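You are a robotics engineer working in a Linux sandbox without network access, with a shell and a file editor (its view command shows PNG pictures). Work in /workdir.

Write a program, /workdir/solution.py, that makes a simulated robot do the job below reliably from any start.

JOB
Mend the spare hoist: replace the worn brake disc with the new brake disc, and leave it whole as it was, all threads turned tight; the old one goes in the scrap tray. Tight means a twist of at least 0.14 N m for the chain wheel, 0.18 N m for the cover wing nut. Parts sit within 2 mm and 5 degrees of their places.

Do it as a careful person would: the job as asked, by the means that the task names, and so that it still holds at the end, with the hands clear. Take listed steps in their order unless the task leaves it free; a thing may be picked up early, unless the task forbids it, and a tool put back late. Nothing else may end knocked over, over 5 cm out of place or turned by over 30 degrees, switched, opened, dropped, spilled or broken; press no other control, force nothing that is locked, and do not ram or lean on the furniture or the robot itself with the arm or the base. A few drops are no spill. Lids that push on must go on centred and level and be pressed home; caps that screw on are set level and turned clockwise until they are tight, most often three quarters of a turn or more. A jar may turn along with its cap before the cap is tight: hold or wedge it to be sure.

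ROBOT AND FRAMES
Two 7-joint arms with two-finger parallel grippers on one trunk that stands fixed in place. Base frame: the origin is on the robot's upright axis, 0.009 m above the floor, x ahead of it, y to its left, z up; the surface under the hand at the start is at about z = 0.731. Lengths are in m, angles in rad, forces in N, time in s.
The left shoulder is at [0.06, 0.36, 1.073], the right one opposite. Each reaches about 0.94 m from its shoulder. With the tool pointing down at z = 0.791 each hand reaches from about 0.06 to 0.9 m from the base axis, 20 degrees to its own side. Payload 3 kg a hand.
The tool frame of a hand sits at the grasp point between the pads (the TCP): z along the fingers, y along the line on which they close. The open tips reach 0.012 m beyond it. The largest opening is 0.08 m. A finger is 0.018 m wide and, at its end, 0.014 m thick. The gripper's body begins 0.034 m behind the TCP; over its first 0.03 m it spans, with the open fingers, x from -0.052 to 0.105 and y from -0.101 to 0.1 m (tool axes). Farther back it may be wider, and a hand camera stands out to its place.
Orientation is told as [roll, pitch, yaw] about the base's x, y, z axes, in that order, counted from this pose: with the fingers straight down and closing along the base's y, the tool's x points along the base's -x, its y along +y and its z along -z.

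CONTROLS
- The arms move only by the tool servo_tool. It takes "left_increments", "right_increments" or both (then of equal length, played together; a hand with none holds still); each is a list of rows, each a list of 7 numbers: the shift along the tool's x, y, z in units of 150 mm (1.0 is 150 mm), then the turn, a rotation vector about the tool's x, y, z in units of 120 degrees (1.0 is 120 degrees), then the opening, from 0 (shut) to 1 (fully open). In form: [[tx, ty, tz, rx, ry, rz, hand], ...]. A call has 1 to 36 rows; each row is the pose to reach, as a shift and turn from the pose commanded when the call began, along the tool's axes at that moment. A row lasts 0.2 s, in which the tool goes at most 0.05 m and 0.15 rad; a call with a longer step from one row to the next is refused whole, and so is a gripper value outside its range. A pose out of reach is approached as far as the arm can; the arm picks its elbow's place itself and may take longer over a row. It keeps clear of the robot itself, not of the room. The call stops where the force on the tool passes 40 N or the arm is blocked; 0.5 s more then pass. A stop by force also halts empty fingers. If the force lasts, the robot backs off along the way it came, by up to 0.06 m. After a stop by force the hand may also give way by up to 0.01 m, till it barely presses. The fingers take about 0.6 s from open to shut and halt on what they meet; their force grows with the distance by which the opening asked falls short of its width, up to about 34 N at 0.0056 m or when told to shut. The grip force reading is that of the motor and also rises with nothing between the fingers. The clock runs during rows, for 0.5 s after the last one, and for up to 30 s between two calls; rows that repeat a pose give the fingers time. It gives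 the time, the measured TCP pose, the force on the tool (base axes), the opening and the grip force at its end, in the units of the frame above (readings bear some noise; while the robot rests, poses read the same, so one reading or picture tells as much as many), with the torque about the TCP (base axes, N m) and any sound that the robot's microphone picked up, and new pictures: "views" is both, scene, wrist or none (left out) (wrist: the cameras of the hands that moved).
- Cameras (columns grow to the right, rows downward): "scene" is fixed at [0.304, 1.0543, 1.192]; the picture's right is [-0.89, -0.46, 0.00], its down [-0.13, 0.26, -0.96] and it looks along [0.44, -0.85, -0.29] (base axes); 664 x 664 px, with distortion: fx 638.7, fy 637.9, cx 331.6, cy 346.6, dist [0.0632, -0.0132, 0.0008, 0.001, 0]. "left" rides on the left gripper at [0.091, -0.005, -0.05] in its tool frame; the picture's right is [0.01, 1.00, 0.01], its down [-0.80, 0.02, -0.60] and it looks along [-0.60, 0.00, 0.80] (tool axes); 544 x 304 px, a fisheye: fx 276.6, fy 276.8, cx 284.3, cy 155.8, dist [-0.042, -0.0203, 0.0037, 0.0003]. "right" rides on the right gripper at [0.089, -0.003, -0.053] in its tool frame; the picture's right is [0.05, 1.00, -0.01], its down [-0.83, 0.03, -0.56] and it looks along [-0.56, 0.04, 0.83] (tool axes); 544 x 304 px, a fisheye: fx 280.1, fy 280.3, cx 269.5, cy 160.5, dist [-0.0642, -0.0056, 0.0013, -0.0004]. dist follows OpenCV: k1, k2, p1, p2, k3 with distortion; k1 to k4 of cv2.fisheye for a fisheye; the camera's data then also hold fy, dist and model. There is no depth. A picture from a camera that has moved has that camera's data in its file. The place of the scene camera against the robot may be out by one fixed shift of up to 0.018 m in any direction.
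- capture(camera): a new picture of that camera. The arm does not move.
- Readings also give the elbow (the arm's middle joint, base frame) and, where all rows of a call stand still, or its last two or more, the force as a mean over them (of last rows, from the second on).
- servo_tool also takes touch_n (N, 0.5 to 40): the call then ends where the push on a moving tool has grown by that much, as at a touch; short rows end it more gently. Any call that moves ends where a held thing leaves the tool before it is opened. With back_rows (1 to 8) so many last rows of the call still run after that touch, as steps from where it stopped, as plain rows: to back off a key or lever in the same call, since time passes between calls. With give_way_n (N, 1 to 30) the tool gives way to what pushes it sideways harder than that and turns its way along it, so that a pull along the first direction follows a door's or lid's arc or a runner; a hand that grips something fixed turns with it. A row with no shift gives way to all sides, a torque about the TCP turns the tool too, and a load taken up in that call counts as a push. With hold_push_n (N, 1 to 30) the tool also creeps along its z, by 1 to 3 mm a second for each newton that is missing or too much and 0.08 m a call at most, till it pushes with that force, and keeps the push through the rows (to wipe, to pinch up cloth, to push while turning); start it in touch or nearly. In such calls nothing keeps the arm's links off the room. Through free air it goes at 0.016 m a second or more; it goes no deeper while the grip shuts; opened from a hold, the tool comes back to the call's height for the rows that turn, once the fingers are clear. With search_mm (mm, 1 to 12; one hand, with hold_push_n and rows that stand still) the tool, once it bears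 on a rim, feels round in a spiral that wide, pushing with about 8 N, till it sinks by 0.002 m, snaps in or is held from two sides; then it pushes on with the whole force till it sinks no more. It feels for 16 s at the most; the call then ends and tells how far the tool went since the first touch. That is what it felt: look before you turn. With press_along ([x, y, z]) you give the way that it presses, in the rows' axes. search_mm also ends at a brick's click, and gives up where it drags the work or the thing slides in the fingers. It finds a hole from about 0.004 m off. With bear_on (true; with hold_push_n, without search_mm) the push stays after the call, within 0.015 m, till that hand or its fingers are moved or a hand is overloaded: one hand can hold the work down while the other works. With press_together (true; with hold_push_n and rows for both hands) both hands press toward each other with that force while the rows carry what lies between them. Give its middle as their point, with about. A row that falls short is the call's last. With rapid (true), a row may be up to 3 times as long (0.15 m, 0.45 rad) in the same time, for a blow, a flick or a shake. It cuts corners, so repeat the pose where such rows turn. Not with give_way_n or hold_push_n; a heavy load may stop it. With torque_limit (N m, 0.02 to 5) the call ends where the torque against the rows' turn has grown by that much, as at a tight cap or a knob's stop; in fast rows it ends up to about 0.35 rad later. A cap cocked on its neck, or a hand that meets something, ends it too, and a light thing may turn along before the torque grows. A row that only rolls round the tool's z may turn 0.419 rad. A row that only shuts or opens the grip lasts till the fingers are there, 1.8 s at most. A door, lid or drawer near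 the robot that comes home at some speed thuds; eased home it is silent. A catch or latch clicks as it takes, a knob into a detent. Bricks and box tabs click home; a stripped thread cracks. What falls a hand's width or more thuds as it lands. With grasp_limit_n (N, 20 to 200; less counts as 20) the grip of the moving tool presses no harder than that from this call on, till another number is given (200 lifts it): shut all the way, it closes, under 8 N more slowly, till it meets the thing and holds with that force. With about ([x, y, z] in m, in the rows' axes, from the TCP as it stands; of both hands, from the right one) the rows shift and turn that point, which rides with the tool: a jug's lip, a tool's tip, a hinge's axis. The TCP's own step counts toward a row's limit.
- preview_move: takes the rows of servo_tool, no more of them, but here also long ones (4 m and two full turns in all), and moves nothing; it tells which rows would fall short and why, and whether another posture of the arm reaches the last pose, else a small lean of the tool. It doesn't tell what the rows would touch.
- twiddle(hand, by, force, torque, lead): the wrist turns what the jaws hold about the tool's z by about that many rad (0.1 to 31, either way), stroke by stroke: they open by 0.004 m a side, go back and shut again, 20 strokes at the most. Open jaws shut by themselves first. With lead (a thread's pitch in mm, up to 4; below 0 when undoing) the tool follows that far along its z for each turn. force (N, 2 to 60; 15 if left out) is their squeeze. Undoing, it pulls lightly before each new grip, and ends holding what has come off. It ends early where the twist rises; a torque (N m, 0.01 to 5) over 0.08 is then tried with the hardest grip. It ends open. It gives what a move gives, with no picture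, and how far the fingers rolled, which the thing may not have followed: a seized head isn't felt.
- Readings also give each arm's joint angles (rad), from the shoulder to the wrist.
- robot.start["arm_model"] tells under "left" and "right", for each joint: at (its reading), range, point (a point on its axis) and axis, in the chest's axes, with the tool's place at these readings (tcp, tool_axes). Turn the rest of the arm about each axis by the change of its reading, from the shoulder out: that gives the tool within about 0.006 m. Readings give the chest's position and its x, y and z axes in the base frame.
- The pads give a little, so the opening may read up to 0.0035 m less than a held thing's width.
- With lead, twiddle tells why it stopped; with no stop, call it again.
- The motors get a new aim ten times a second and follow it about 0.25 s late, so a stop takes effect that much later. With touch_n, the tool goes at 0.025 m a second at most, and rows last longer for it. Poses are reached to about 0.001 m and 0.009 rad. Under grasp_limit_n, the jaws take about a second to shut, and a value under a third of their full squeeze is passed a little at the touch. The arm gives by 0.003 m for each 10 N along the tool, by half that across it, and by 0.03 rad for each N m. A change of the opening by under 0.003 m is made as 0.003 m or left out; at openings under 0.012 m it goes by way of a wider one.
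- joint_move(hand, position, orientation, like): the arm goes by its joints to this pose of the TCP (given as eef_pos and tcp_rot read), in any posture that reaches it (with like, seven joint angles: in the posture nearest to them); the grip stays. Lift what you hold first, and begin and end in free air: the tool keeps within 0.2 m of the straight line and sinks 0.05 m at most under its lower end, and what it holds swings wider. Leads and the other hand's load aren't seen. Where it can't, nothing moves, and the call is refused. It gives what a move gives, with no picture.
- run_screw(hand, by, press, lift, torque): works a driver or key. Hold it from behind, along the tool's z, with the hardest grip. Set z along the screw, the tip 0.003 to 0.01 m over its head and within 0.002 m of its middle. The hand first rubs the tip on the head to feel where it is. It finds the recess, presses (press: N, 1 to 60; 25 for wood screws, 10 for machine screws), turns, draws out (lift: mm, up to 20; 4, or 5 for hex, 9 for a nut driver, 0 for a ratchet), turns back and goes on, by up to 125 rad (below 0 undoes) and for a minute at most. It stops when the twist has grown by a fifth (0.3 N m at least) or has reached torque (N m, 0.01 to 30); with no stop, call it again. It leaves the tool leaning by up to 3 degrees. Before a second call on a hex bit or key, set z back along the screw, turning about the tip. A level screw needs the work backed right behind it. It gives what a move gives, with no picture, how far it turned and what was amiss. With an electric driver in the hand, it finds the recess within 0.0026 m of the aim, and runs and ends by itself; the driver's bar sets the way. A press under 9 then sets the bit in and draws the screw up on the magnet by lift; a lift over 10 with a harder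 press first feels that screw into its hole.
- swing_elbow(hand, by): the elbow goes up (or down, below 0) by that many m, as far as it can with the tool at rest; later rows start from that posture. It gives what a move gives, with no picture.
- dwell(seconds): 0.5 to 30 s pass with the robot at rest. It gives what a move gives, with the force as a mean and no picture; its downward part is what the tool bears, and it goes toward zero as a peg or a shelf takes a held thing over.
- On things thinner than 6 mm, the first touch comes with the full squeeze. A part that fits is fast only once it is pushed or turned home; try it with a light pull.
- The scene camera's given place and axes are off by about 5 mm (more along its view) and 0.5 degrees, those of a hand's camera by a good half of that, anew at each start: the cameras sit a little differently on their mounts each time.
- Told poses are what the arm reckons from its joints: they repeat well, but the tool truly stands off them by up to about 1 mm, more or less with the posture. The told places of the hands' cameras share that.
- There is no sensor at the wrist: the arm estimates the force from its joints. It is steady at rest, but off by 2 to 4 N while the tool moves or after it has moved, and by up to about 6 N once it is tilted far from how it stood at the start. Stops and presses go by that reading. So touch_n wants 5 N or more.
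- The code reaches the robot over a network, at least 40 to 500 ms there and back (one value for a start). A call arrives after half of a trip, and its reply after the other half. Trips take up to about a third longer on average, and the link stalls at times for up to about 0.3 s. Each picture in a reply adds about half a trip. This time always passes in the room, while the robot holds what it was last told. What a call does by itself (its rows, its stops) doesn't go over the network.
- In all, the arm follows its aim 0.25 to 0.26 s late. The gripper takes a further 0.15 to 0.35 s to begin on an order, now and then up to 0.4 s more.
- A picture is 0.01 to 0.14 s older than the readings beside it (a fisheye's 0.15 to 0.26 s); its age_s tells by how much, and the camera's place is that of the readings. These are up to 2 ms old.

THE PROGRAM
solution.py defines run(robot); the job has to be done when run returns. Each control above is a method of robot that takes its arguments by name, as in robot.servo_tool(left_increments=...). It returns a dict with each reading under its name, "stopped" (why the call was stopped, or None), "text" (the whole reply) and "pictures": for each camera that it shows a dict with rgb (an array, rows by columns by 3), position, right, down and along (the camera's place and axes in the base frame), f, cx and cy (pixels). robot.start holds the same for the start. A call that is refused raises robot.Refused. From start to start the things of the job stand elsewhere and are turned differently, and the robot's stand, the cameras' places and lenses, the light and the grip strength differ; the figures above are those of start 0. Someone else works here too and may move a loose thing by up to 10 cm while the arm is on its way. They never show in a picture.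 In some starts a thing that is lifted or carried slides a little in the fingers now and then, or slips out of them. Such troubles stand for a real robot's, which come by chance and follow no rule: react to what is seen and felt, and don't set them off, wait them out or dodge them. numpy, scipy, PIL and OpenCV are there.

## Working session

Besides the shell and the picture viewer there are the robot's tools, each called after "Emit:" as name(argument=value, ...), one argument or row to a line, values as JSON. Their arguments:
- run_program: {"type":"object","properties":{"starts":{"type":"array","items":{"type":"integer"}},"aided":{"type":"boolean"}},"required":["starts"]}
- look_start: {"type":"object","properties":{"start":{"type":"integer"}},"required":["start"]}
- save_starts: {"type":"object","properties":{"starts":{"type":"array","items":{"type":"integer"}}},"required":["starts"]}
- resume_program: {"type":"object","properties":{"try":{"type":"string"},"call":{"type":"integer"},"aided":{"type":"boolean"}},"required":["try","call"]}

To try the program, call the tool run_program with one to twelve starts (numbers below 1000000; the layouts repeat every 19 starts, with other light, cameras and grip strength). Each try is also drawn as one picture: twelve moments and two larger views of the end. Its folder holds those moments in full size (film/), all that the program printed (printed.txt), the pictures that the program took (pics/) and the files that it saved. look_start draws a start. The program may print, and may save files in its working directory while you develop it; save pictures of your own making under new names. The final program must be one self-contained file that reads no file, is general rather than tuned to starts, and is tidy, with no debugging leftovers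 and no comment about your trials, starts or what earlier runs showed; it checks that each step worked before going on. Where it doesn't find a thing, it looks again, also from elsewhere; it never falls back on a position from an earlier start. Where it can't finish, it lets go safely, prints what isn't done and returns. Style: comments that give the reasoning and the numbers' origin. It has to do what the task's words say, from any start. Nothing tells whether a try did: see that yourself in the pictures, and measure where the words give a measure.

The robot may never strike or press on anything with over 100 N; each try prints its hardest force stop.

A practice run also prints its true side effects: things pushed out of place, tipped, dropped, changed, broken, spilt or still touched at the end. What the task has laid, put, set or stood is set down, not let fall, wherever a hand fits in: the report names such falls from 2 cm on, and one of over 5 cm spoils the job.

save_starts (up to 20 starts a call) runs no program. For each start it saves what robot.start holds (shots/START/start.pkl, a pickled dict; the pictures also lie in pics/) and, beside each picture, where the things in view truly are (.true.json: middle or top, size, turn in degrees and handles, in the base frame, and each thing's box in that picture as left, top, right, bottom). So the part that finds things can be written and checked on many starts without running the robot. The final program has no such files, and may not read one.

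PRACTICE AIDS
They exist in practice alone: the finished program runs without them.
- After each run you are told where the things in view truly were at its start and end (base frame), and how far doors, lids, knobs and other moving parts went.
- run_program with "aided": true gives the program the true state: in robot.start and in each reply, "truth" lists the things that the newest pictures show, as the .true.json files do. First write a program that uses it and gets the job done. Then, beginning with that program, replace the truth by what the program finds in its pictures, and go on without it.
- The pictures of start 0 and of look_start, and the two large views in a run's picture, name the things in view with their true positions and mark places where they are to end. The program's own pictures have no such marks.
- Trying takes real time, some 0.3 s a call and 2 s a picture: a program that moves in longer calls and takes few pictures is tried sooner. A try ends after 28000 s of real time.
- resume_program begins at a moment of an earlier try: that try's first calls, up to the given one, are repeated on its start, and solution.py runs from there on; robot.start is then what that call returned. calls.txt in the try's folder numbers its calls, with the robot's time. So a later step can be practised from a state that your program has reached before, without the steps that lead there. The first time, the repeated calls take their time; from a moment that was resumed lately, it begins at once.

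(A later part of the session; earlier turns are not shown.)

```bash
cd /workdir && cat src/f_job.py; cat dev/log2.py; cat dev/lg.sh
```

```text
# --------------------------------------------------------------------------
# The job
# --------------------------------------------------------------------------

LONGEST_THREAD = 0.024
TIGHT = 0.33  # N m as read. The reading is good to 0.15 N m, and the job asks for 0.14 and 0.18.
SEATED = 0.002
TRIES = 6


class Job(Bench):
    # ---- Taking and leaving parts

    @staticmethod
    def shut(part):
        arm = part.arm
        arm.then(opening=0).play(grasp_limit_n=part.kind.squeeze)
        if abs(arm.width - part.width) > 0.0025:
            raise Trouble("the fingers did not close on it squarely")
        if part.hold is None:
            part.hold = arm.aim[3] - part.yaw

    @staticmethod
    def let_go(part):
        arm = part.arm
        if part.hold is not None:
            part.yaw, part.hold = arm.aim[3] - part.hold, None
        return arm.open_to(part.opening)

    def feel_top(self, part, foot, yaw):
        """Come down on a part with the fingertips; how much higher it stands than with its foot at `foot`."""
        arm, kind = part.arm, part.kind
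        top = part.tcp(foot + kind.height * self.scale * UP, yaw, kind.lean)
        self.travel(arm, top + 0.012 * UP, yaw, kind.lean, kind.feel * self.scale)
        return arm.touch(top[2] - 0.005) - top[2]

    @staticmethod
    def comes_up(part):
        """Pull lightly at the held part; if it stays where it is, ease off again."""
        arm, height, before = part.arm, part.arm.aim[2], part.arm.position[2]
        arm.then(z=height + part.kind.pull, rest=2).play()
        if arm.position[2] - before > 0.002:
            return True
        arm.then(z=height, rest=1)
        return False

    def take_up(self, part):
        """Take a part from wherever it is and lift it above the hoist."""
        arm, kind = part.arm, part.kind
        if part.in_doubt or not part.on_axis:
            self.locate(part)
        yaw = self.grip_yaw(part)
        at = part.tcp(part.place, yaw, kind.lean)
        if kind.lean:  # A disc is so thin that the fingers go by its felt top, to 0.5 mm over what it lies on.
            at[2] += self.feel_top(part, part.place, yaw) + 0.0005
            arm.then(z=arm.aim[2] + 0.003).open_to(part.opening).then(at, rest=2).play()
        else:
            self.travel(arm, at + 0.03 * UP, yaw, opening=part.opening)
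            arm.then(at).creep()
        self.shut(part)
        if kind.pitch and part.on_axis:
            self.unscrew(part)
        arm.then(z=min(arm.aim[2] + 0.05, self.travel_height), step=0.005).then(z=self.travel_height).go()
        self.shut(part)

    def set_down(self, part, place, lean):
        """Lower the held part until it stands at `place`, and leave it there."""
        arm = part.arm
        yaw = self.clear_yaw(arm, part.tcp(place, arm.aim[3], lean), lean, arm.aim[3], 0.1)
        at = part.tcp(place, yaw, lean)
        self.travel(arm, at + 0.025 * UP, yaw, lean)
        arm.touch(at[2] - 0.008)
        part.place = place
        self.let_go(part).then(z=arm.aim[2] + 0.05, step=0.015).go()

    def put_aside(self, part):
        self.take_up(part)
        self.set_down(part, part.spot, 0)
        self.locate(part)

    def scrap(self, disc):
        self.take_up(disc)
        self.locate_tray(disc.arm)
        self.set_down(disc, self.tray, np.radians(22))  # Leaning more, the hand would bear on the tray's rim.
        view = self.locate_tray(disc.arm)
        if match([view], disc.kind, self.scale, grid_about(self.tray, 0.035, 0.001))[0] < disc.kind.merit:
            raise Trouble("it is not to be seen in the tray")

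    # ---- Threads

    def grip_anew(self, part, yaw):
        """Let go, roll the hand to `yaw` above the part, and take it again."""
        at = part.tcp(np.r_[part.seat[:2], max(part.place[2], part.seat[2])], yaw, 0)
        arm = self.let_go(part).then(at + part.kind.hop * UP, rest=1)
        arm.then(yaw=yaw, turn=0.4, rest=1).then(at, step=0.012).go()
        self.shut(part)

    @staticmethod
    def turn_to(part, yaw, turn=0.4, **options):
        """Turn a part on its thread, following its rise or fall; False if the turn was stopped."""
        arm, first = part.arm, part.arm.aim[3]
        lead = part.kind.pitch / (2 * np.pi) * UP
        foot = np.maximum(part.place + lead * (yaw - first), part.seat)
        done = arm.then(z=part.tcp(foot, yaw, 0)[2], yaw=yaw, turn=turn, rest=1).play(**options)
        part.place = part.place + lead * (arm.aim[3] - first)
        return done

    def unscrew(self, part):
        """Undo the held part by half turns until it lifts, noting how long its thread is."""
        arm = part.arm
        while part.place[2] - part.seat[2] < LONGEST_THREAD:
            self.turn_to(part, arm.middle_yaw + np.pi / 2)
            if self.comes_up(part):
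                part.entry = part.entry or part.place[2] - part.seat[2]
                return
            self.grip_anew(part, arm.aim[3] - np.pi)
        raise Trouble("it does not come off")

    def start_thread(self, part):
        """Set the held part on its thread and give it half a turn under a light push."""
        arm = part.arm
        self.slip_on(part, arm.middle_yaw + np.pi / 2)
        # If the part sits off the TCP, half a turn carries the TCP to the other side of the axis.
        opposite, height = 2 * part.seat - arm.position, arm.position[2] - part.kind.pitch / 2
        arm.then(z=arm.aim[2] - 0.002).then(opposite, z=height - 0.002, yaw=arm.middle_yaw - np.pi / 2)
        arm.then(z=height, rest=1).play()
        part.place = part.place - part.kind.pitch / 2 * UP
        if self.comes_up(part):
            raise Trouble("its thread did not catch")

    @staticmethod
    def twists_tight(arm):
        """Turn on in small steps until the twist reads tight. One way only: a degree back loosens the wheel."""
        twists = []
        for _ in range(32):
            arm.then(yaw=arm.aim[3] - 0.02, rest=1).play()
            twists.append(arm.torque[2] - np.mean(arm.idle_twists[-8:]))
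            if sum(twists[-3:]) / 3 >= TIGHT:
                arm.then(yaw=arm.aim[3] - 0.08, turn=0.02, rest=1).play()
                return True
        return False

    def screw_on(self, part):
        arm, pitch = part.arm, part.kind.pitch
        self.take_up(part)
        self.start_thread(part)
        last = arm.middle_yaw - np.pi / 2
        while part.place[2] > part.seat[2] - 0.005:
            if arm.aim[3] < last + 0.3:
                self.grip_anew(part, arm.aim[3] + np.pi)
            # The last turn is slow, as a stop at speed springs back.
            turn, limit = (0.12, 0.3) if part.place[2] < part.seat[2] + pitch + 0.001 else (0.4, 0.5)
            if not self.turn_to(part, last, turn, torque_limit=limit) and self.twists_tight(arm):
                self.let_go(part)
                return self.check_seat(part, nearest(part.yaw + np.pi / 2, arm.middle_yaw, np.pi))
        raise Trouble("it does not get tight")

    # ---- Seats

    def slip_on(self, part, yaw):
        """Lower the held part over its shaft or studs, feeling round for the hole if it stops short."""
        arm, lean = part.arm, part.kind.lean
        part.place = part.seat + part.entry * UP
        rest = part.tcp(part.place, yaw, lean)
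        self.travel(arm, rest + (arm.dome[2] + 0.008 - part.place[2]) * UP, yaw, lean)
        arm.then(rest[:2]).go()
        arm.touch(rest[2] - 0.008)
        for _ in range(2):
            if (arm.position[2] < rest[2] + 0.0015
                    or arm.then(rest=2).play(search_mm=5, hold_push_n=8, press_along=(-arm.aim_axes[2]).tolist())):
                break
        if arm.position[2] > rest[2] + 0.005:
            arm.trim(1.0)
            raise Trouble("it does not go on")

    def check_seat(self, part, yaw):
        """Feel whether a part's top is as low as it should be."""
        part.place = part.seat + self.feel_top(part, part.seat, yaw) * UP
        part.arm.then(z=self.travel_height, step=0.015).go()
        if abs(part.place[2] - part.seat[2]) > SEATED:
            raise Trouble("it is not down on its seat")

    def lay_on(self, part):
        """Put the new disc or the cover on its seat, the cover the same way round as it was."""
        arm = part.arm
        self.take_up(part)
        part.place = part.seat
        yaw = self.grip_yaw(part) if part.kind.lean else nearest(self.stud_yaw + part.hold, arm.middle_yaw)
        self.slip_on(part, yaw)
        self.let_go(part).then(z=arm.aim[2] + 0.025, step=0.01).go()
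        self.check_seat(part, yaw)

    def press_on(self, cap):
        """Set the cap on the shaft and press it home with the fingertips; a push fit takes up to 25 N."""
        arm = cap.arm
        self.take_up(cap)
        self.slip_on(cap, arm.middle_yaw)
        self.let_go(cap).then(z=arm.aim[2] + 0.025, step=0.01).go()
        if self.feel_top(cap, cap.seat, arm.middle_yaw) < 0.004:
            for _ in range(8):
                arm.then(z=arm.aim[2] - 0.003, rest=2).play()
                if arm.force[2] > 30 or "snap" in arm.reply["text"]:
                    break
        arm.then(z=arm.position[2] + 0.012).go()
        self.check_seat(cap, arm.middle_yaw)

    # ---- The whole

    def free_hand(self, part):
        """After trouble: stand a loose part on the table, let go of a fast one, and lift the hand."""
        arm = part.arm
        part.in_doubt = True
        if part.hold is not None and self.comes_up(part):
            if arm.width > 0.003:
                arm.then(z=max(arm.aim[2], self.travel_height), step=0.01).go()
                return self.set_down(part, part.spot, part.kind.lean)
            part.place = np.r_[arm.position[:2], part.place[2] if apart(arm.position, part.place) < 0.02 else self.table]
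        self.let_go(part).then(z=max(arm.aim[2], self.travel_height), step=0.015).go()

    def carry_out(self, step, part):
        """Do a step, beginning anew from wherever the part is if it fails."""
        for attempt in range(TRIES):
            try:
                if attempt:
                    self.free_hand(part)
                return step(part)
            except Trouble as trouble:
                print(f"Trouble with the {part.kind.name}: {trouble}.")
        self.free_hand(part)
        raise Trouble(f"{TRIES} tries with the {part.kind.name} failed")

    def steps(self):
        *nuts, cover, cap, wheel, worn, new = self.parts
        return [*((self.put_aside, part) for part in (*nuts, cover, cap, wheel)),
                (self.scrap, worn), (self.lay_on, new), (self.screw_on, wheel), (self.press_on, cap),
                (self.lay_on, cover), *((self.screw_on, nut) for nut in nuts)]


def run(robot):
    job, steps = Job(robot), []
    try:
        job.survey()
        steps = job.steps()
        while steps:
            job.carry_out(*steps[0])
            del steps[0]
        print("The hoist is mended.")
    except Trouble as trouble:
        undone = [f"{step.__name__.replace('_', ' ')} the {part.kind.name}" for step, part in steps]
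        print(f"Stopped: {trouble}. Not done: {', '.join(undone) or 'the whole job'}.")
    for arm in job.arms:
        try:
            job.retire(arm)
        except Trouble as trouble:
            print(f"The {arm.side} hand is not clear: {trouble}.")


import sys as _sys, json as _json, traceback as _tb
_LOG=open('log.txt','w'); _LOOKS=[]
def things(r):
    t=r.get('truth') or []
    return t['things'] if isinstance(t,dict) else t
_SHORT={'hoist cover':'cover','cover wing nut':'nut','shaft cap':'cap','chain wheel':'wheel','worn brake disc':'worn','new brake disc':'new','scrap tray':'tray','disc rest':'rest','ratchet':'ratchet','bronze backing ring':'ring'}
_seen=[]
def _stack(f):
    names=[]
    while f:
        n=f.f_code.co_name
        if n in ('run','carry_out'): break
        if n not in ('play','<lambda>','go','_w','<dictcomp>'): names.append(n)
        f=f.f_back
    return '/'.join(names[::-1][-4:])
_read=Arm.read
def _logged(self,r):
    _read(self,r)
    if not hasattr(self,'aim'): return
    ex=[l.replace('the left tool went since the first touch','went').replace('the right tool went since the first touch','went') for l in r['text'].split('\n') if l.startswith(('heard','the '))]
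    now=[(_SHORT[o['name']],*o['centre'][:2],o['foot_top_z'][0],o['yaw'],o['tilt']) for o in things(r) if o['name'] in _SHORT]
    ch=[o for o in now if o not in _seen[-60:]]; _seen.extend(now)
    st=(r['stopped'] or '').split('hand): ')[-1]
    st='TOUCH' if 'changed by as much' in st else 'TORQUE' if 'torque grew' in st else st[:60]
    print('%.0f %s %s p=%s r=%s F=%s Tz=%.2f w=%s/%.0f %s %s %s'%(r['clock'],self.side[0].upper(),_stack(_sys._getframe(1)),self.position.tolist(),r[self.side+'_tcp_rot'],self.force.tolist(),self.torque[2],self.width,r[self.side+'_finger_force'],st,ex or '',ch or ''),file=_LOG,flush=True)
Arm.read=_logged
def note(*a): print('##',*[np.round(x,4).tolist() if isinstance(x,(np.ndarray,float)) else x for x in a],file=_LOG,flush=True)
def _wrap(owner,name,after):
    f=owner[name] if isinstance(owner,dict) else getattr(owner,name)
    def _w(*a,**k):
        r=f(*a,**k); after(r,*a,**k); return r
    if isinstance(owner,dict): owner[name]=_w
    else: setattr(owner,name,_w)
def _after_look(v,arm):
    _LOOKS.append(dict(tag=_stack(_sys._getframe(2)),side=arm.side,mount=arm.mount.tolist(),t=arm.reply['clock'])); _json.dump(_LOOKS,open('looks.json','w')); note('look',len(_LOOKS)-1)
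_wrap(Arm,'look',_after_look)
_wrap(globals(),'match',lambda r,v,k,*a,**kw: note('match',k.name,len(v),*r))
_wrap(globals(),'fit',lambda r,v,k,*a,**kw: note('fit',k.name,r))
_wrap(Bench,'trays_in',lambda r,*a: note('trays',*r))
_wrap(Job,'feel_top',lambda r,j,p,*a: note('feel',p.kind.name,round(1000*r,1),'entry',p.entry))
_wrap(Bench,'survey',lambda r,j: note('survey',j.scale,j.stud_yaw,j.table,*[a.dome for a in j.arms],*[p.spot[:2] for p in j.parts]))
_ti=Trouble.__init__
def _tinit(self,*a): _ti(self,*a); note('TROUBLE',_stack(_sys._getframe(1)),*a)
Trouble.__init__=_tinit
#!/bin/bash
# lg.sh run from to
awk -v a=$2 -v b=$3 '$1!="##"{t=$1} t>=a && t<=b' /workdir/runs/$1/log.txt | grep -v '^  ' | sed 's/it sank and bears.*the comm/SANK/; s/, /,/g' | cut -c1-${4:-230}
```

Emit:
run_program(
  starts=[0,14],
  aided=true,
)

```text
start 0: the program ran to its end; ended at 927 s after 428 calls; force stops 0; side effects: none; picture: runs/024_start0/film.png
truly, at the start (base frame, m): bronze backing ring middle [0.732, 0.133, 0.819], turned -85.0 degrees; ratchet middle [0.732, 0.133, 0.826], turned -85.0 degrees; new brake disc middle [0.721, 0.386, 0.75], turned 64.0 degrees; hoist cover middle [0.732, 0.133, 0.868], turned -85.0 degrees; chain wheel middle [0.732, 0.133, 0.853], turned -85.0 degrees; cover wing nut middle [0.726, 0.195, 0.873], turned 176.0 degrees; cover wing nut middle [0.738, 0.071, 0.872], turned -91.0 degrees; worn brake disc middle [0.732, 0.133, 0.833], turned -85.0 degrees; hoist scrap top [0.646, -0.1, 0.735], turned -69.0 degrees; scrap tray middle [0.646, -0.1, 0.745], turned -69.0 degrees
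truly, at the end (base frame, m): bronze backing ring middle [0.732, 0.133, 0.819], turned -85.0 degrees; ratchet middle [0.732, 0.133, 0.826], turned -85.0 degrees; new brake disc middle [0.731, 0.132, 0.833], turned 64.0 degrees; hoist cover middle [0.462, -0.117, 0.752], turned -85.0 degrees; chain wheel middle [0.732, 0.133, 0.853], turned 160.0 degrees; shaft cap middle [0.542, 0.243, 0.738], turned -85.0 degrees; cover wing nut middle [0.512, 0.023, 0.74], turned 20.0 degrees; cover wing nut middle [0.542, 0.333, 0.74], turned 19.0 degrees; worn brake disc middle [0.648, -0.1, 0.738], turned -90.0 degrees; hoist scrap top [0.646, -0.1, 0.735], turned -69.0 degrees
Trouble with the chain wheel: the left hand felt nothing beneath it.
Trouble with the chain wheel: it slipped out of the left hand.
Trouble with the chain wheel: it slipped out of the left hand.
Trouble with the chain wheel: it slipped out of the left hand.
Trouble with the chain wheel: it slipped out of the left hand.
Trouble with the chain wheel: it slipped out of the left hand.
Stopped: 6 tries with the chain wheel failed. Not done: screw on the chain wheel, press on the shaft cap, lay on the cover, screw on the wing nut, screw on the wing nut.

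start 14: the program ran to its end; ended at 1842 s after 713 calls; force stops 1, the hardest at 40 N; side effects: none; picture: runs/024_start14/film.png
truly, at the start (base frame, m): bronze backing ring middle [0.728, 0.088, 0.839], turned -97.0 degrees; ratchet middle [0.728, 0.088, 0.847], turned -97.0 degrees; new brake disc middle [0.798, 0.233, 0.767], turned -127.0 degrees; hoist cover middle [0.728, 0.088, 0.891], turned -97.0 degrees; chain wheel middle [0.728, 0.088, 0.875], turned -97.0 degrees; cover wing nut middle [0.735, 0.154, 0.895], turned -133.0 degrees; cover wing nut middle [0.72, 0.023, 0.897], turned -38.0 degrees; worn brake disc middle [0.728, 0.088, 0.854], turned -97.0 degrees; hoist scrap top [0.757, -0.297, 0.751], turned -143.0 degrees; disc rest middle [0.803, 0.235, 0.755], turned -106.0 degrees
truly, at the end (base frame, m): bronze backing ring middle [0.728, 0.088, 0.839], turned -96.0 degrees; ratchet middle [0.728, 0.088, 0.847], turned -96.0 degrees; new brake disc middle [0.728, 0.088, 0.854], turned -50.0 degrees; hoist cover middle [0.537, 0.339, 0.769], turned -97.0 degrees; chain wheel middle [0.728, 0.088, 0.875], turned 153.0 degrees; shaft cap middle [0.539, 0.198, 0.754], turned -96.0 degrees; cover wing nut middle [0.537, -0.022, 0.757], turned -160.0 degrees; cover wing nut middle [0.538, -0.111, 0.757], turned -160.0 degrees; worn brake disc middle [0.751, -0.292, 0.754], turned -89.0 degrees; hoist scrap top [0.756, -0.293, 0.751], turned -143.0 degrees
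Trouble with the chain wheel: the left hand felt nothing beneath it.
Trouble with the chain wheel: the left hand met something on its way.
Trouble with the chain wheel: the left hand met something on its way.
Trouble with the chain wheel: the left hand felt nothing beneath it.
Trouble with the chain wheel: the left hand felt nothing beneath it.
Trouble with the chain wheel: the left hand felt nothing beneath it.
Stopped: 6 tries with the chain wheel failed. Not done: screw on the chain wheel, press on the shaft cap, lay on the cover, screw on the wing nut, screw on the wing nut.
```

```bash
cd /workdir && grep -n '##' runs/024_start0/log.txt | cut -c1-200 | head -120
```

```text
3:## look 0
6:## look 1
7:## match cover 2 0.2714 [0.725, 0.132, 0.8485] 1.69
8:## match new disc 1 0.4038 [0.716, 0.402, 0.738] 0.0
9:## match new disc 1 0.5265 [0.722, 0.387, 0.738] 0.0
10:## trays [0.6374, -0.0995, 0.735]
11:## trays [0.6452, -0.0989, 0.735]
16:## look 2
20:## look 3
24:## look 4
28:## look 5
32:## look 6
36:## look 7
40:## look 8
45:## look 9
49:## look 10
53:## look 11
57:## look 12
61:## look 13
65:## look 14
69:## look 15
74:## match cover 7 0.2055 [0.731, 0.1335, 0.8484] 1.69
75:## match cover 7 0.2445 [0.731, 0.132, 0.8471] 1.69
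76:## match cover 7 0.2499 [0.7325, 0.132, 0.8458] 1.69
77:## match cover 7 0.2206 [0.734, 0.1335, 0.8445] 1.69
78:## match cover 7 0.1834 [0.7355, 0.138, 0.8432] 1.56
79:## fit cover [0.7322, 0.1338, 0.8458, -1.474, 0.9856, 0.001, -0.0008, 0.0001, -0.0082, 0.0043, 0.0074]
80:## fit cover [0.7322, 0.1338, 0.846, -1.4739, 0.9859, 0.0009, -0.0008, -0.0001, -0.0088, 0.0047, 0.0076]
81:## match cover 7 0.1818 [0.725, 0.1335, 0.8484] 1.69
82:## match cover 7 0.1942 [0.7265, 0.135, 0.8471] 1.69
83:## match cover 7 0.1896 [0.728, 0.135, 0.8458] 1.69
84:## match cover 7 0.2172 [0.731, 0.1335, 0.8445] 1.69
85:## match cover 7 0.205 [0.7325, 0.135, 0.8432] 1.69
86:## fit cover [0.7314, 0.1331, 0.8448, -1.4774, 0.9802, -0.0015, 0.001, 0.0029, -0.0096, -0.0012, 0.004]
87:## fit cover [0.7313, 0.1331, 0.8455, -1.4766, 0.9783, -0.0015, 0.0013, 0.0027, -0.0096, -0.0009, 0.0033]
88:## match wing nut 7 0.2458 [0.7263, 0.1959, 0.8636] 0.0
89:## fit wing nut [0.7264, 0.1963, 0.8641, -0.0717, 0.9821]
90:## match wing nut 7 0.2715 [0.7382, 0.0717, 0.8636] 1.56
91:## fit wing nut [0.7384, 0.0717, 0.8635, 1.5508, 0.9821]
92:## survey 0.9821 -1.4753 0.7312 [0.7322, 0.1338, 0.8893] [0.7313, 0.1331, 0.8893] [0.5122, 0.0238] [0.5422, 0.3338] [0.4622, -0.1162] [0.5422, 0.2438] [0.5422, 0.1338] [0.4422, 0.1838] [0.4522, 0.4
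165:## look 16
166:## match wing nut 1 0.3276 [0.5132, 0.0228, 0.7312] 0.39
167:## fit wing nut [0.5123, 0.0228, 0.7312, 0.359, 0.9821]
244:## look 17
245:## match wing nut 1 0.3736 [0.5422, 0.3338, 0.7312] 0.39
246:## fit wing nut [0.5423, 0.3336, 0.7312, 0.332, 0.9821]
263:## look 18
264:## match cover 1 0.4778 [0.4622, -0.1172, 0.7312] 1.69
265:## fit cover [0.4626, -0.1168, 0.7312, 1.6641, 0.9821]
280:## look 19
281:## match shaft cap 1 0.4915 [0.5422, 0.2448, 0.7312] 0.0
282:## fit shaft cap [0.5426, 0.2451, 0.7312, -0.0764, 0.9821]
320:## look 20
321:## match chain wheel 1 0.5302 [0.5432, 0.1348, 0.7312] 0.0
322:## fit chain wheel [0.5426, 0.1361, 0.7312, -0.0, 0.9821]
328:## feel worn disc 0.8 entry 0.0
337:## look 21
338:## trays [0.6459, -0.0995, 0.7352]
348:## look 22
349:## trays [0.6462, -0.0992, 0.7352]
350:## match worn disc 1 0.5559 [0.6472, -0.0992, 0.7352] 0.0
356:## look 23
357:## match new disc 1 0.5861 [0.721, 0.387, 0.7482] 0.0
358:## fit new disc [0.7204, 0.3865, 0.7482, -0.0029, 0.9821]
362:## feel new disc -0.4 entry 0.0
378:## feel new disc 0.3 entry 0.0
383:## look 24
384:## match chain wheel 1 0.5293 [0.5416, 0.1361, 0.7312] 0.0
385:## fit chain wheel [0.5416, 0.1374, 0.7312, 0.0138, 0.9821]
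418:## TROUBLE screw_on/check_seat/feel_top/touch the left hand felt nothing beneath it
424:## look 25
425:## match chain wheel 1 0.364 [0.7312, 0.1358, 0.8388] 0.0
426:## fit chain wheel [0.7288, 0.1383, 0.8388, -0.0342, 0.9821]
431:## TROUBLE screw_on/take_up/take_stop it slipped out of the left hand
437:## look 26
438:## match chain wheel 1 0.3557 [0.7307, 0.1357, 0.8388] 0.0
439:## fit chain wheel [0.7286, 0.139, 0.8388, -0.006, 0.9821]
444:## TROUBLE screw_on/take_up/take_stop it slipped out of the left hand
450:## look 27
451:## match chain wheel 1 0.3528 [0.731, 0.136, 0.8388] 0.0
452:## fit chain wheel [0.7287, 0.1387, 0.8388, -0.0695, 0.9821]
457:## TROUBLE screw_on/take_up/take_stop it slipped out of the left hand
463:## look 28
464:## match chain wheel 1 0.3529 [0.7307, 0.1363, 0.8388] 0.0
465:## fit chain wheel [0.7282, 0.1388, 0.8388, -0.0488, 0.9821]
470:## TROUBLE screw_on/take_up/take_stop it slipped out of the left hand
476:## look 29
477:## match chain wheel 1 0.3631 [0.7322, 0.1362, 0.8388] 0.0
478:## fit chain wheel [0.7291, 0.1384, 0.8388, 0.0177, 0.9821]
483:## TROUBLE screw_on/take_up/take_stop it slipped out of the left hand
487:## TROUBLE  6 tries with the chain wheel failed
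```

```bash
cd /workdir && grep -n -B22 -A3 -m1 'TROUBLE' runs/024_start0/log.txt | sed 's/, /,/g' | cut -c1-260
```

```text
396-788 L screw_on/start_thread/slip_on p=[0.7299,0.1334,0.8842] r=[0.0,-0.002,0.375] F=[-1.5,-0.5,-2.4] Tz=0.07 w=0.0346/34 it sank and bears again,or is held from two sides; the comm ['went: [-0.0021,-0.0008,-0.0225]'] [('wheel',0.732,0.133,0.847,96.0,0)]
397-794 L screw_on/start_thread p=[0.7335,0.1346,0.8813] r=[-0.002,0.002,-2.775] F=[-5.1,1.9,-1.7] Tz=0.10 w=0.0346/34   [('wheel',0.732,0.133,0.844,-84.0,0)]
398-796 L screw_on/start_thread/comes_up p=[0.7335,0.1346,0.8813] r=[-0.002,0.0,-2.775] F=[-3.0,0.7,-13.1] Tz=0.09 w=0.0346/34   
399-797 L screw_on/grip_anew/let_go/open_to p=[0.7348,0.134,0.8813] r=[-0.002,-0.002,-2.77] F=[-0.7,-0.4,1.1] Tz=-0.08 w=0.0496/0   
400-801 L screw_on/grip_anew p=[0.732,0.134,0.8844] r=[0.004,0.0,0.368] F=[-0.8,-0.3,0.4] Tz=-0.07 w=0.0496/0   
401-802 L screw_on/grip_anew/shut p=[0.732,0.1341,0.8843] r=[-0.003,0.0,0.37] F=[-2.9,1.5,1.7] Tz=-0.06 w=0.0345/34   
402-805 L screw_on/turn_to p=[0.7313,0.1339,0.8813] r=[-0.002,-0.003,-2.772] F=[-7.1,1.7,2.5] Tz=-0.06 w=0.0345/34   [('wheel',0.732,0.133,0.841,96.0,0)]
403-806 L screw_on/grip_anew/let_go/open_to p=[0.7313,0.134,0.8813] r=[-0.002,-0.004,-2.775] F=[-0.9,-0.8,2.4] Tz=-0.09 w=0.0495/0   
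404-810 L screw_on/grip_anew p=[0.7321,0.1332,0.8808] r=[0.002,0.003,0.37] F=[0.2,-0.8,1.1] Tz=-0.01 w=0.0495/0   
405-811 L screw_on/grip_anew/shut p=[0.7318,0.134,0.8809] r=[0.002,0.003,0.37] F=[-2.3,2.0,0.6] Tz=-0.03 w=0.0345/34   
406-814 L screw_on/turn_to p=[0.7313,0.1337,0.8779] r=[0.0,-0.002,-2.775] F=[-6.4,2.9,1.4] Tz=-0.05 w=0.0345/34   [('wheel',0.732,0.133,0.838,-84.0,0)]
407-815 L screw_on/grip_anew/let_go/open_to p=[0.7314,0.1337,0.8779] r=[0.0,-0.002,-2.779] F=[0.3,0.0,0.9] Tz=-0.01 w=0.0495/0   [('wheel',0.732,0.133,0.838,-85.0,0)]
408-819 L screw_on/grip_anew p=[0.7326,0.1336,0.878] r=[0.0,-0.002,0.37] F=[0.3,1.2,0.9] Tz=0.03 w=0.0495/0   
409-821 L screw_on/grip_anew/shut p=[0.7323,0.1343,0.8778] r=[0.002,-0.002,0.37] F=[0.0,1.6,1.2] Tz=0.02 w=0.0345/34   
410-825 L screw_on/turn_to p=[0.7316,0.1339,0.8761] r=[-0.002,-0.002,-1.67] F=[-2.4,0.6,0.6] Tz=-0.08 w=0.0345/34 TORQUE  [('wheel',0.732,0.133,0.836,160.0,0)]
411-826 L screw_on/twists_tight p=[0.7316,0.1339,0.8761] r=[-0.002,-0.002,-1.672] F=[-2.1,-0.2,0.5] Tz=0.42 w=0.0345/34   
412-828 L screw_on/twists_tight p=[0.7316,0.1339,0.8761] r=[-0.002,-0.002,-1.69] F=[-1.9,-1.0,0.8] Tz=0.52 w=0.0346/34   
413-829 L screw_on/twists_tight p=[0.7316,0.1338,0.8761] r=[-0.003,-0.002,-1.766] F=[-1.7,-0.6,1.2] Tz=0.40 w=0.0352/34   
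414-831 L screw_on/let_go/open_to p=[0.7316,0.1339,0.8761] r=[-0.004,-0.001,-1.784] F=[-0.2,-0.3,1.1] Tz=-0.11 w=0.0492/0   
415-833 L screw_on/check_seat/feel_top/travel p=[0.7326,0.1328,0.9493] r=[-0.002,-0.002,-2.122] F=[-0.1,0.8,1.5] Tz=-0.08 w=0.0212/0   
416-835 L check_seat/feel_top/travel/creep p=[0.732,0.1334,0.9193] r=[-0.002,-0.002,-2.122] F=[-0.4,0.7,2.0] Tz=-0.02 w=0.0212/0   
417-838 L screw_on/check_seat/feel_top/touch p=[0.7324,0.1335,0.8985] r=[-0.002,-0.002,-2.131] F=[-0.6,-0.3,2.4] Tz=-0.07 w=0.0212/0   
418:## TROUBLE screw_on/check_seat/feel_top/touch the left hand felt nothing beneath it
419-839 L free_hand/let_go/open_to p=[0.7324,0.1336,0.8985] r=[-0.002,-0.002,-2.131] F=[-0.7,-0.3,2.4] Tz=-0.07 w=0.0492/0   
420-841 L free_hand p=[0.7322,0.1337,0.9495] r=[-0.002,-0.002,-2.131] F=[0.2,-0.4,0.0] Tz=-0.04 w=0.0492/0   
421-844 L take_up/locate/look_closely/travel p=[0.7324,0.1334,0.9491] r=[0.002,-0.002,-1.216] F=[-1.4,-0.3,0.0] Tz=-0.13 w=0.08/0   
```

```bash
cd /workdir && grep '##' runs/024_start14/log.txt | grep -v look | cut -c1-170 | sed -n '18,64p'; grep -n -i 'force' runs/024_start14/log.txt | cut -c1-250 | head
```

```text
## fit cover [0.7273, 0.0887, 0.8679, -1.6865, 1.0312, 0.0002, 0.0013, -0.002, 0.0013, -0.0045, -0.0002]
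## fit cover [0.7273, 0.0887, 0.8679, -1.6867, 1.0312, 0.0003, 0.0013, -0.002, 0.0014, -0.0048, -0.0003]
## match wing nut 7 0.2257 [0.7351, 0.1536, 0.8857] 0.78
## fit wing nut [0.735, 0.1537, 0.8856, 0.816, 1.0324]
## match wing nut 7 0.2785 [0.7199, 0.0234, 0.8877] 2.47
## fit wing nut [0.72, 0.0232, 0.8873, 2.4814, 1.0324]
## survey 1.0324 -1.6874 0.7466 [0.7275, 0.0885, 0.9128] [0.7273, 0.0887, 0.9128] [0.5375, -0.0215] [0.5375, -0.1115] [0.5375, 0.3385] [0.5375, 0.1985] [0.5375, 0.0885] [
## match wing nut 1 0.3153 [0.5365, -0.0225, 0.7466] 0.39
## fit wing nut [0.5371, -0.0222, 0.7466, 0.3566, 1.0324]
## match wing nut 1 0.282 [0.5375, -0.1115, 0.7466] 0.39
## fit wing nut [0.5382, -0.1113, 0.7466, 0.3449, 1.0324]
## match cover 1 0.588 [0.5365, 0.3385, 0.7466] 1.43
## fit cover [0.537, 0.3387, 0.7466, 1.4544, 1.0324]
## match shaft cap 1 0.6078 [0.5385, 0.1985, 0.7466] 0.0
## fit shaft cap [0.5382, 0.199, 0.7466, 0.0454, 1.0324]
## match chain wheel 1 0.5223 [0.5375, 0.0885, 0.7466] 0.0
## fit chain wheel [0.5366, 0.0895, 0.7466, 0.0137, 1.0324]
## feel worn disc 1.5 entry 0.0
## trays [0.7515, -0.2936, 0.7506]
## trays [0.7562, -0.2913, 0.7506]
## match worn disc 1 0.5808 [0.7502, -0.2913, 0.7506] 0.0
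## match new disc 1 0.6414 [0.798, 0.234, 0.7636] 0.0
## fit new disc [0.7981, 0.2337, 0.7636, -0.0032, 1.0324]
## feel new disc 1.3 entry 0.0
## feel new disc 1.6 entry 0.0
## match chain wheel 1 0.6009 [0.5376, 0.0885, 0.7466] 0.0
## fit chain wheel [0.5368, 0.0894, 0.7466, 0.0138, 1.0324]
## TROUBLE screw_on/check_seat/feel_top/touch the left hand felt nothing beneath it
## match chain wheel 1 0.529 [0.7265, 0.0895, 0.8576] 0.0
## fit chain wheel [0.7266, 0.0903, 0.8576, -0.0248, 1.0324]
## TROUBLE check_seat/feel_top/travel/creep the left hand met something on its way
## match chain wheel 1 0.5478 [0.7265, 0.0895, 0.8574] 0.0
## fit chain wheel [0.7266, 0.0899, 0.8574, -0.0297, 1.0324]
## TROUBLE check_seat/feel_top/travel/creep the left hand met something on its way
## match chain wheel 1 0.5205 [0.7275, 0.0885, 0.8578] 0.0
## fit chain wheel [0.7269, 0.09, 0.8578, -0.0182, 1.0324]
## TROUBLE screw_on/check_seat/feel_top/touch the left hand felt nothing beneath it
## match chain wheel 1 0.573 [0.7275, 0.0895, 0.8575] 0.0
## fit chain wheel [0.7269, 0.0901, 0.8575, -0.0165, 1.0324]
## TROUBLE screw_on/check_seat/feel_top/touch the left hand felt nothing beneath it
## match chain wheel 1 0.5187 [0.7275, 0.0895, 0.8577] 0.0
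## fit chain wheel [0.7266, 0.0903, 0.8577, 0.0358, 1.0324]
## TROUBLE screw_on/check_seat/feel_top/touch the left hand felt nothing beneath it
## TROUBLE  6 tries with the chain wheel failed
159:333 L put_aside/set_down/touch p=[0.5372, -0.0219, 0.7631] r=[-0.002, 0.002, 0.372] F=[-0.4, 1.4, -0.7] Tz=0.17 w=0.0157/39 the force on the tool passed its limit at 40 N (the readings  [('nut', 0.537, -0.022, 0.747, -160.0, 0)]
```

View /workdir/runs/024_start14/film.png

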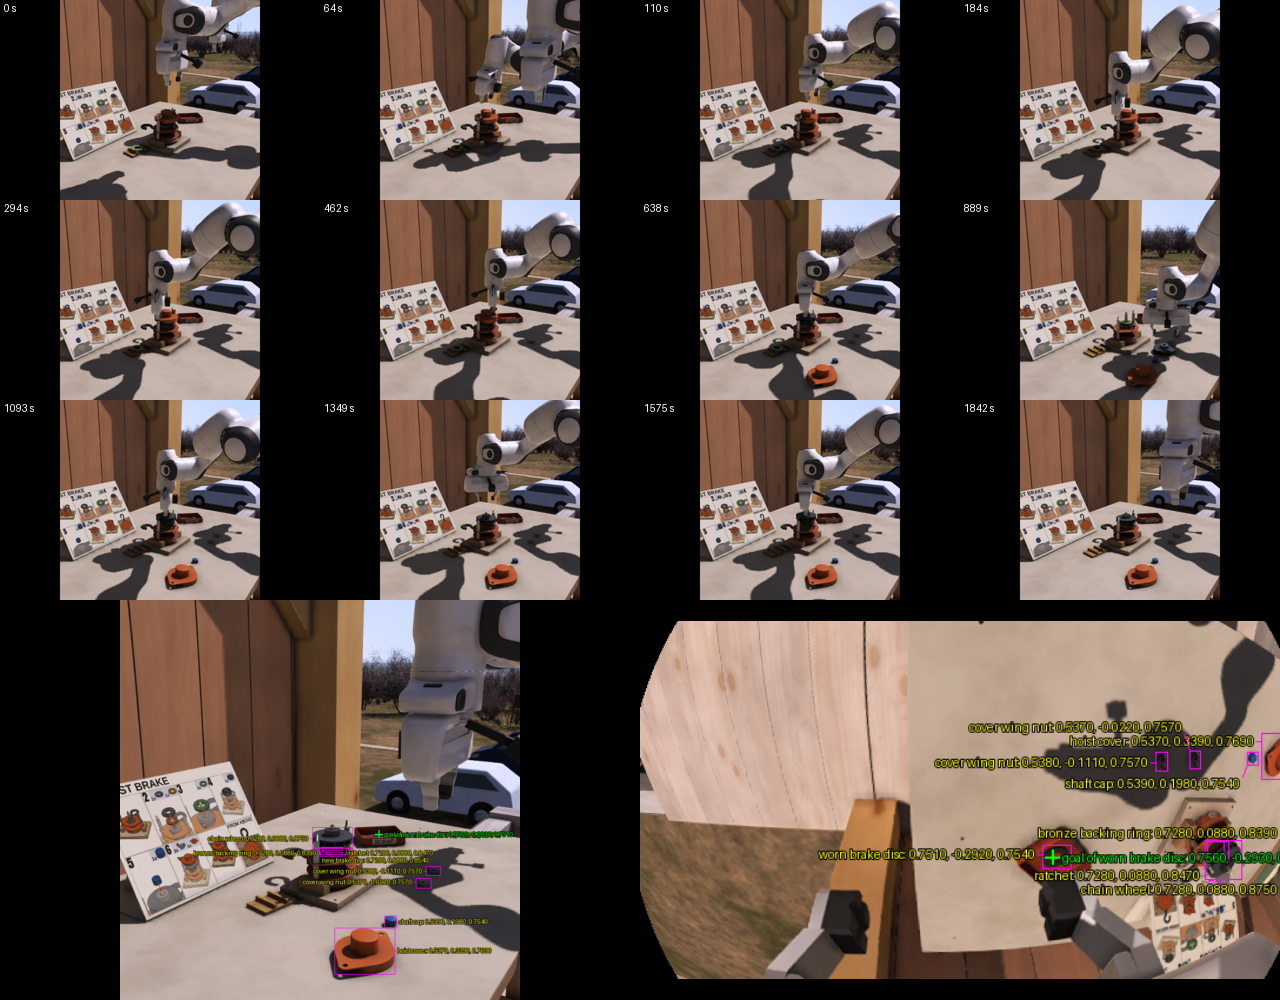

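```bash
cd /workdir && dev/lg.sh 024_start14 315 345 260; dev/lg.sh 024_start14 700 830 260 | grep -v 'look\|match' | head -50
```

```text
316 L put_aside/take_up p=[0.7349,0.1538,0.9728] r=[-0.002,0.002,0.372] F=[-0.6,0.1,-0.8] Tz=0.04 w=0.0157/38   [('nut',0.735,0.154,0.957,-160.0,0)]
318 L put_aside/take_up/shut p=[0.735,0.1538,0.9727] r=[-0.002,0.002,0.372] F=[-0.5,0.0,-0.9] Tz=0.05 w=0.0157/38   
320 L put_aside/set_down/travel p=[0.5374,-0.0212,0.9734] r=[-0.002,0.002,0.372] F=[0.3,1.0,-1.2] Tz=0.01 w=0.0157/39   [('nut',0.537,-0.021,0.957,-160.0,0),('tray',0.757,-0.297,0.747,-143.0,0)]
329 L put_aside/set_down/travel/creep p=[0.5372,-0.022,0.7874] r=[-0.002,0.002,0.372] F=[1.0,1.6,0.6] Tz=0.02 w=0.0157/38   [('nut',0.537,-0.022,0.771,-160.0,0)]
333 L put_aside/set_down/touch p=[0.5372,-0.0219,0.7631] r=[-0.002,0.002,0.372] F=[-0.4,1.4,-0.7] Tz=0.17 w=0.0157/39 the force on the tool passed its limit at 40 N (the readings  [('nut',0.537,-0.022,0.747,-160.0,0)]
335 L put_aside/set_down/touch p=[0.5371,-0.022,0.7631] r=[-0.002,0.002,0.372] F=[-0.1,0.6,-0.8] Tz=0.20 w=0.0157/38 TOUCH  
336 L put_aside/set_down/let_go/open_to p=[0.5371,-0.0219,0.763] r=[-0.002,0.002,0.372] F=[1.5,0.9,-0.8] Tz=0.20 w=0.0298/0   
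338 L put_aside/set_down p=[0.5376,-0.0219,0.8127] r=[-0.002,0.002,0.372] F=[1.1,1.4,-2.0] Tz=-0.08 w=0.0298/0   
340 L locate/look_closely/travel/creep p=[0.5375,-0.0216,0.8224] r=[0.0,0.002,0.372] F=[0.2,1.5,-0.4] Tz=0.05 w=0.08/0   
342 L put_aside/locate/look_closely/look p=[0.5375,-0.0216,0.8224] r=[-0.002,0.002,0.372] F=[0.3,1.6,-0.4] Tz=0.05 w=0.08/0   
## look 16
## match wing nut 1 0.3153 [0.5365,-0.0225,0.7466] 0.39
## fit wing nut [0.5371,-0.0222,0.7466,0.3566,1.0324]
## fit chain wheel [0.5366,0.0895,0.7466,0.0137,1.0324]
707 L take_up/feel_top/travel/retire p=[0.3805,0.4791,1.1017] r=[0.003,0.002,-0.003] F=[0.3,-0.3,-0.3] Tz=0.02 w=0.0797/0   
709 L take_up/feel_top/travel/retire p=[0.3801,0.4798,1.1005] r=[0.003,0.003,-0.003] F=[0.5,0.3,-0.8] Tz=0.03 w=0.0797/0   
716 R scrap/take_up/feel_top/travel p=[0.727,0.0888,0.9731] r=[0.0,0.579,3.026] F=[-1.0,2.9,2.9] Tz=-0.08 w=0.0384/0   
721 R take_up/feel_top/travel/creep p=[0.7271,0.089,0.8828] r=[0.0,0.579,3.025] F=[-2.5,1.6,4.3] Tz=-0.02 w=0.0384/0   
723 R scrap/take_up/feel_top/touch p=[0.727,0.0893,0.8724] r=[0.0,0.579,3.025] F=[-4.4,3.1,4.8] Tz=-0.16 w=0.0384/0 TOUCH  
725 R scrap/take_up/feel_top/touch p=[0.7272,0.0895,0.8724] r=[-0.002,0.576,3.025] F=[-0.5,1.7,2.8] Tz=-0.08 w=0.0384/0 TOUCH  [('ring',0.728,0.089,0.836,-96.0,0),('ratchet',0.728,0.089,0.842,-96.0,0),('worn',0.728,0.088,0.851,-96.0,0)]
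## feel worn disc 1.5 entry 0.0
727 R scrap/take_up/open_to p=[0.7266,0.0891,0.8747] r=[-0.002,0.576,3.025] F=[-0.3,4.2,3.6] Tz=-0.19 w=0.0614/0   
729 R scrap/take_up p=[0.7266,0.0893,0.8663] r=[-0.002,0.576,3.025] F=[-4.6,2.8,4.2] Tz=0.00 w=0.0614/0   
731 R scrap/take_up/shut p=[0.7268,0.0891,0.8664] r=[-0.002,0.576,3.025] F=[-5.0,2.1,4.3] Tz=0.04 w=0.0544/38   [('worn',0.728,0.089,0.851,-95.0,0)]
735 R scrap/take_up p=[0.7266,0.0888,0.9725] r=[-0.002,0.576,3.025] F=[-1.3,3.5,2.1] Tz=-0.17 w=0.0544/38   [('worn',0.727,0.089,0.957,-95.0,0)]
736 R scrap/take_up/shut p=[0.7266,0.0888,0.9725] r=[-0.002,0.576,3.025] F=[-1.2,3.6,2.1] Tz=-0.17 w=0.0544/38   [('worn',0.728,0.089,0.957,-95.0,0)]
740 R scrap/locate_tray/travel p=[0.6804,-0.2914,0.9728] r=[-0.002,0.574,3.135] F=[-2.2,4.0,3.0] Tz=-0.18 w=0.0544/38   [('worn',0.681,-0.291,0.958,-89.0,0)]
741 R scrap/locate_tray/travel/creep p=[0.6805,-0.2912,0.9726] r=[-0.004,0.574,-3.14] F=[-2.2,3.5,4.2] Tz=-0.10 w=0.0544/38   [('worn',0.681,-0.291,0.957,-89.0,0)]
## trays [0.7515,-0.2936,0.7506]
746 R scrap/set_down/travel p=[0.7538,-0.2929,0.9724] r=[0.003,0.38,-3.14] F=[-1.4,4.1,2.7] Tz=-0.16 w=0.0544/38   [('worn',0.752,-0.293,0.952,-89.0,11)]
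755 R scrap/set_down/travel/creep p=[0.753,-0.2933,0.7889] r=[0.003,0.38,-3.142] F=[-2.7,3.4,5.1] Tz=-0.04 w=0.0544/38   [('worn',0.751,-0.294,0.768,-89.0,11)]
759 R scrap/set_down/touch p=[0.754,-0.294,0.7662] r=[-0.002,0.389,3.14] F=[-3.0,2.1,2.2] Tz=0.04 w=0.0544/38 TOUCH  [('worn',0.753,-0.294,0.751,-88.0,0)]
760 R scrap/set_down/touch p=[0.754,-0.2936,0.7661] r=[-0.002,0.388,3.14] F=[-0.6,1.3,2.7] Tz=0.07 w=0.0544/38 TOUCH  [('worn',0.752,-0.294,0.751,-88.0,0)]
762 R scrap/set_down/let_go/open_to p=[0.7535,-0.2936,0.7661] r=[-0.002,0.388,3.14] F=[-3.5,2.6,2.4] Tz=0.05 w=0.0614/0   [('worn',0.751,-0.292,0.751,-89.0,0),('tray',0.756,-0.293,0.747,-143.0,0)]
764 R scrap/set_down p=[0.7532,-0.294,0.8164] r=[-0.002,0.388,3.14] F=[-1.6,0.3,3.2] Tz=-0.01 w=0.0614/0   
767 R scrap/locate_tray/travel p=[0.6813,-0.294,0.9729] r=[0.002,0.576,3.14] F=[-2.9,3.2,3.1] Tz=-0.17 w=0.0614/0   
769 R scrap/locate_tray/travel/creep p=[0.6814,-0.2941,0.9727] r=[0.002,0.576,3.14] F=[-3.0,3.1,3.1] Tz=-0.16 w=0.0614/0   
## trays [0.7562,-0.2913,0.7506]
## fit new disc [0.7981,0.2337,0.7636,-0.0032,1.0324]
797 L take_up/feel_top/travel/creep p=[0.7983,0.2352,0.7956] r=[0.0,0.576,1.836] F=[0.0,0.6,0.3] Tz=0.19 w=0.0381/0   
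800 L lay_on/take_up/feel_top/touch p=[0.7978,0.2347,0.7849] r=[0.0,0.576,1.845] F=[1.3,-0.8,0.8] Tz=0.04 w=0.0381/0 TOUCH  
801 L lay_on/take_up/feel_top/touch p=[0.7986,0.2346,0.785] r=[0.0,0.574,1.845] F=[0.7,-2.0,0.9] Tz=0.09 w=0.0378/0 TOUCH  [('new',0.799,0.233,0.764,-127.0,0)]
## feel new disc 1.3 entry 0.0
803 L lay_on/take_up/open_to p=[0.7981,0.235,0.7876] r=[0.0,0.576,1.845] F=[0.0,-0.5,0.6] Tz=0.03 w=0.0611/0   
805 L lay_on/take_up p=[0.7972,0.2347,0.7794] r=[0.0,0.576,1.845] F=[1.3,-1.4,2.0] Tz=0.04 w=0.0611/0   
807 L lay_on/take_up/shut p=[0.7972,0.2347,0.7794] r=[0.0,0.576,1.845] F=[1.3,-1.4,1.8] Tz=0.04 w=0.0528/38   [('new',0.799,0.228,0.764,-117.0,0)]
812 L lay_on/take_up p=[0.7979,0.2346,0.9727] r=[0.0,0.576,1.845] F=[1.7,-0.7,1.5] Tz=0.00 w=0.0528/39   [('new',0.8,0.228,0.957,-117.0,0)]
813 L lay_on/take_up/shut p=[0.798,0.2345,0.9724] r=[0.0,0.576,1.845] F=[1.6,-0.7,1.5] Tz=0.00 w=0.0528/38   [('new',0.8,0.228,0.957,-117.0,1)]
821 L lay_on/slip_on/travel p=[0.7344,0.1312,0.9723] r=[-0.002,0.578,-2.985] F=[0.0,0.2,-2.8] Tz=0.15 w=0.0528/38   [('new',0.741,0.133,0.957,-33.0,0)]
823 L lay_on/slip_on/travel p=[0.7271,0.0887,0.9727] r=[-0.007,0.578,3.019] F=[-0.1,1.2,-1.9] Tz=0.27 w=0.0528/38   [('new',0.734,0.088,0.957,-49.0,0),('tray',0.756,-0.293,0.747,-143.0,0)]
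826 L lay_on/slip_on/travel/creep p=[0.7267,0.0884,0.9347] r=[0.0,0.571,3.025] F=[-0.6,-0.3,-2.1] Tz=0.32 w=0.0528/37   [('new',0.734,0.088,0.919,-49.0,1)]
827 L lay_on/slip_on p=[0.7267,0.0884,0.9346] r=[0.0,0.571,3.025] F=[-0.5,-0.4,-2.0] Tz=0.31 w=0.0528/38   
```

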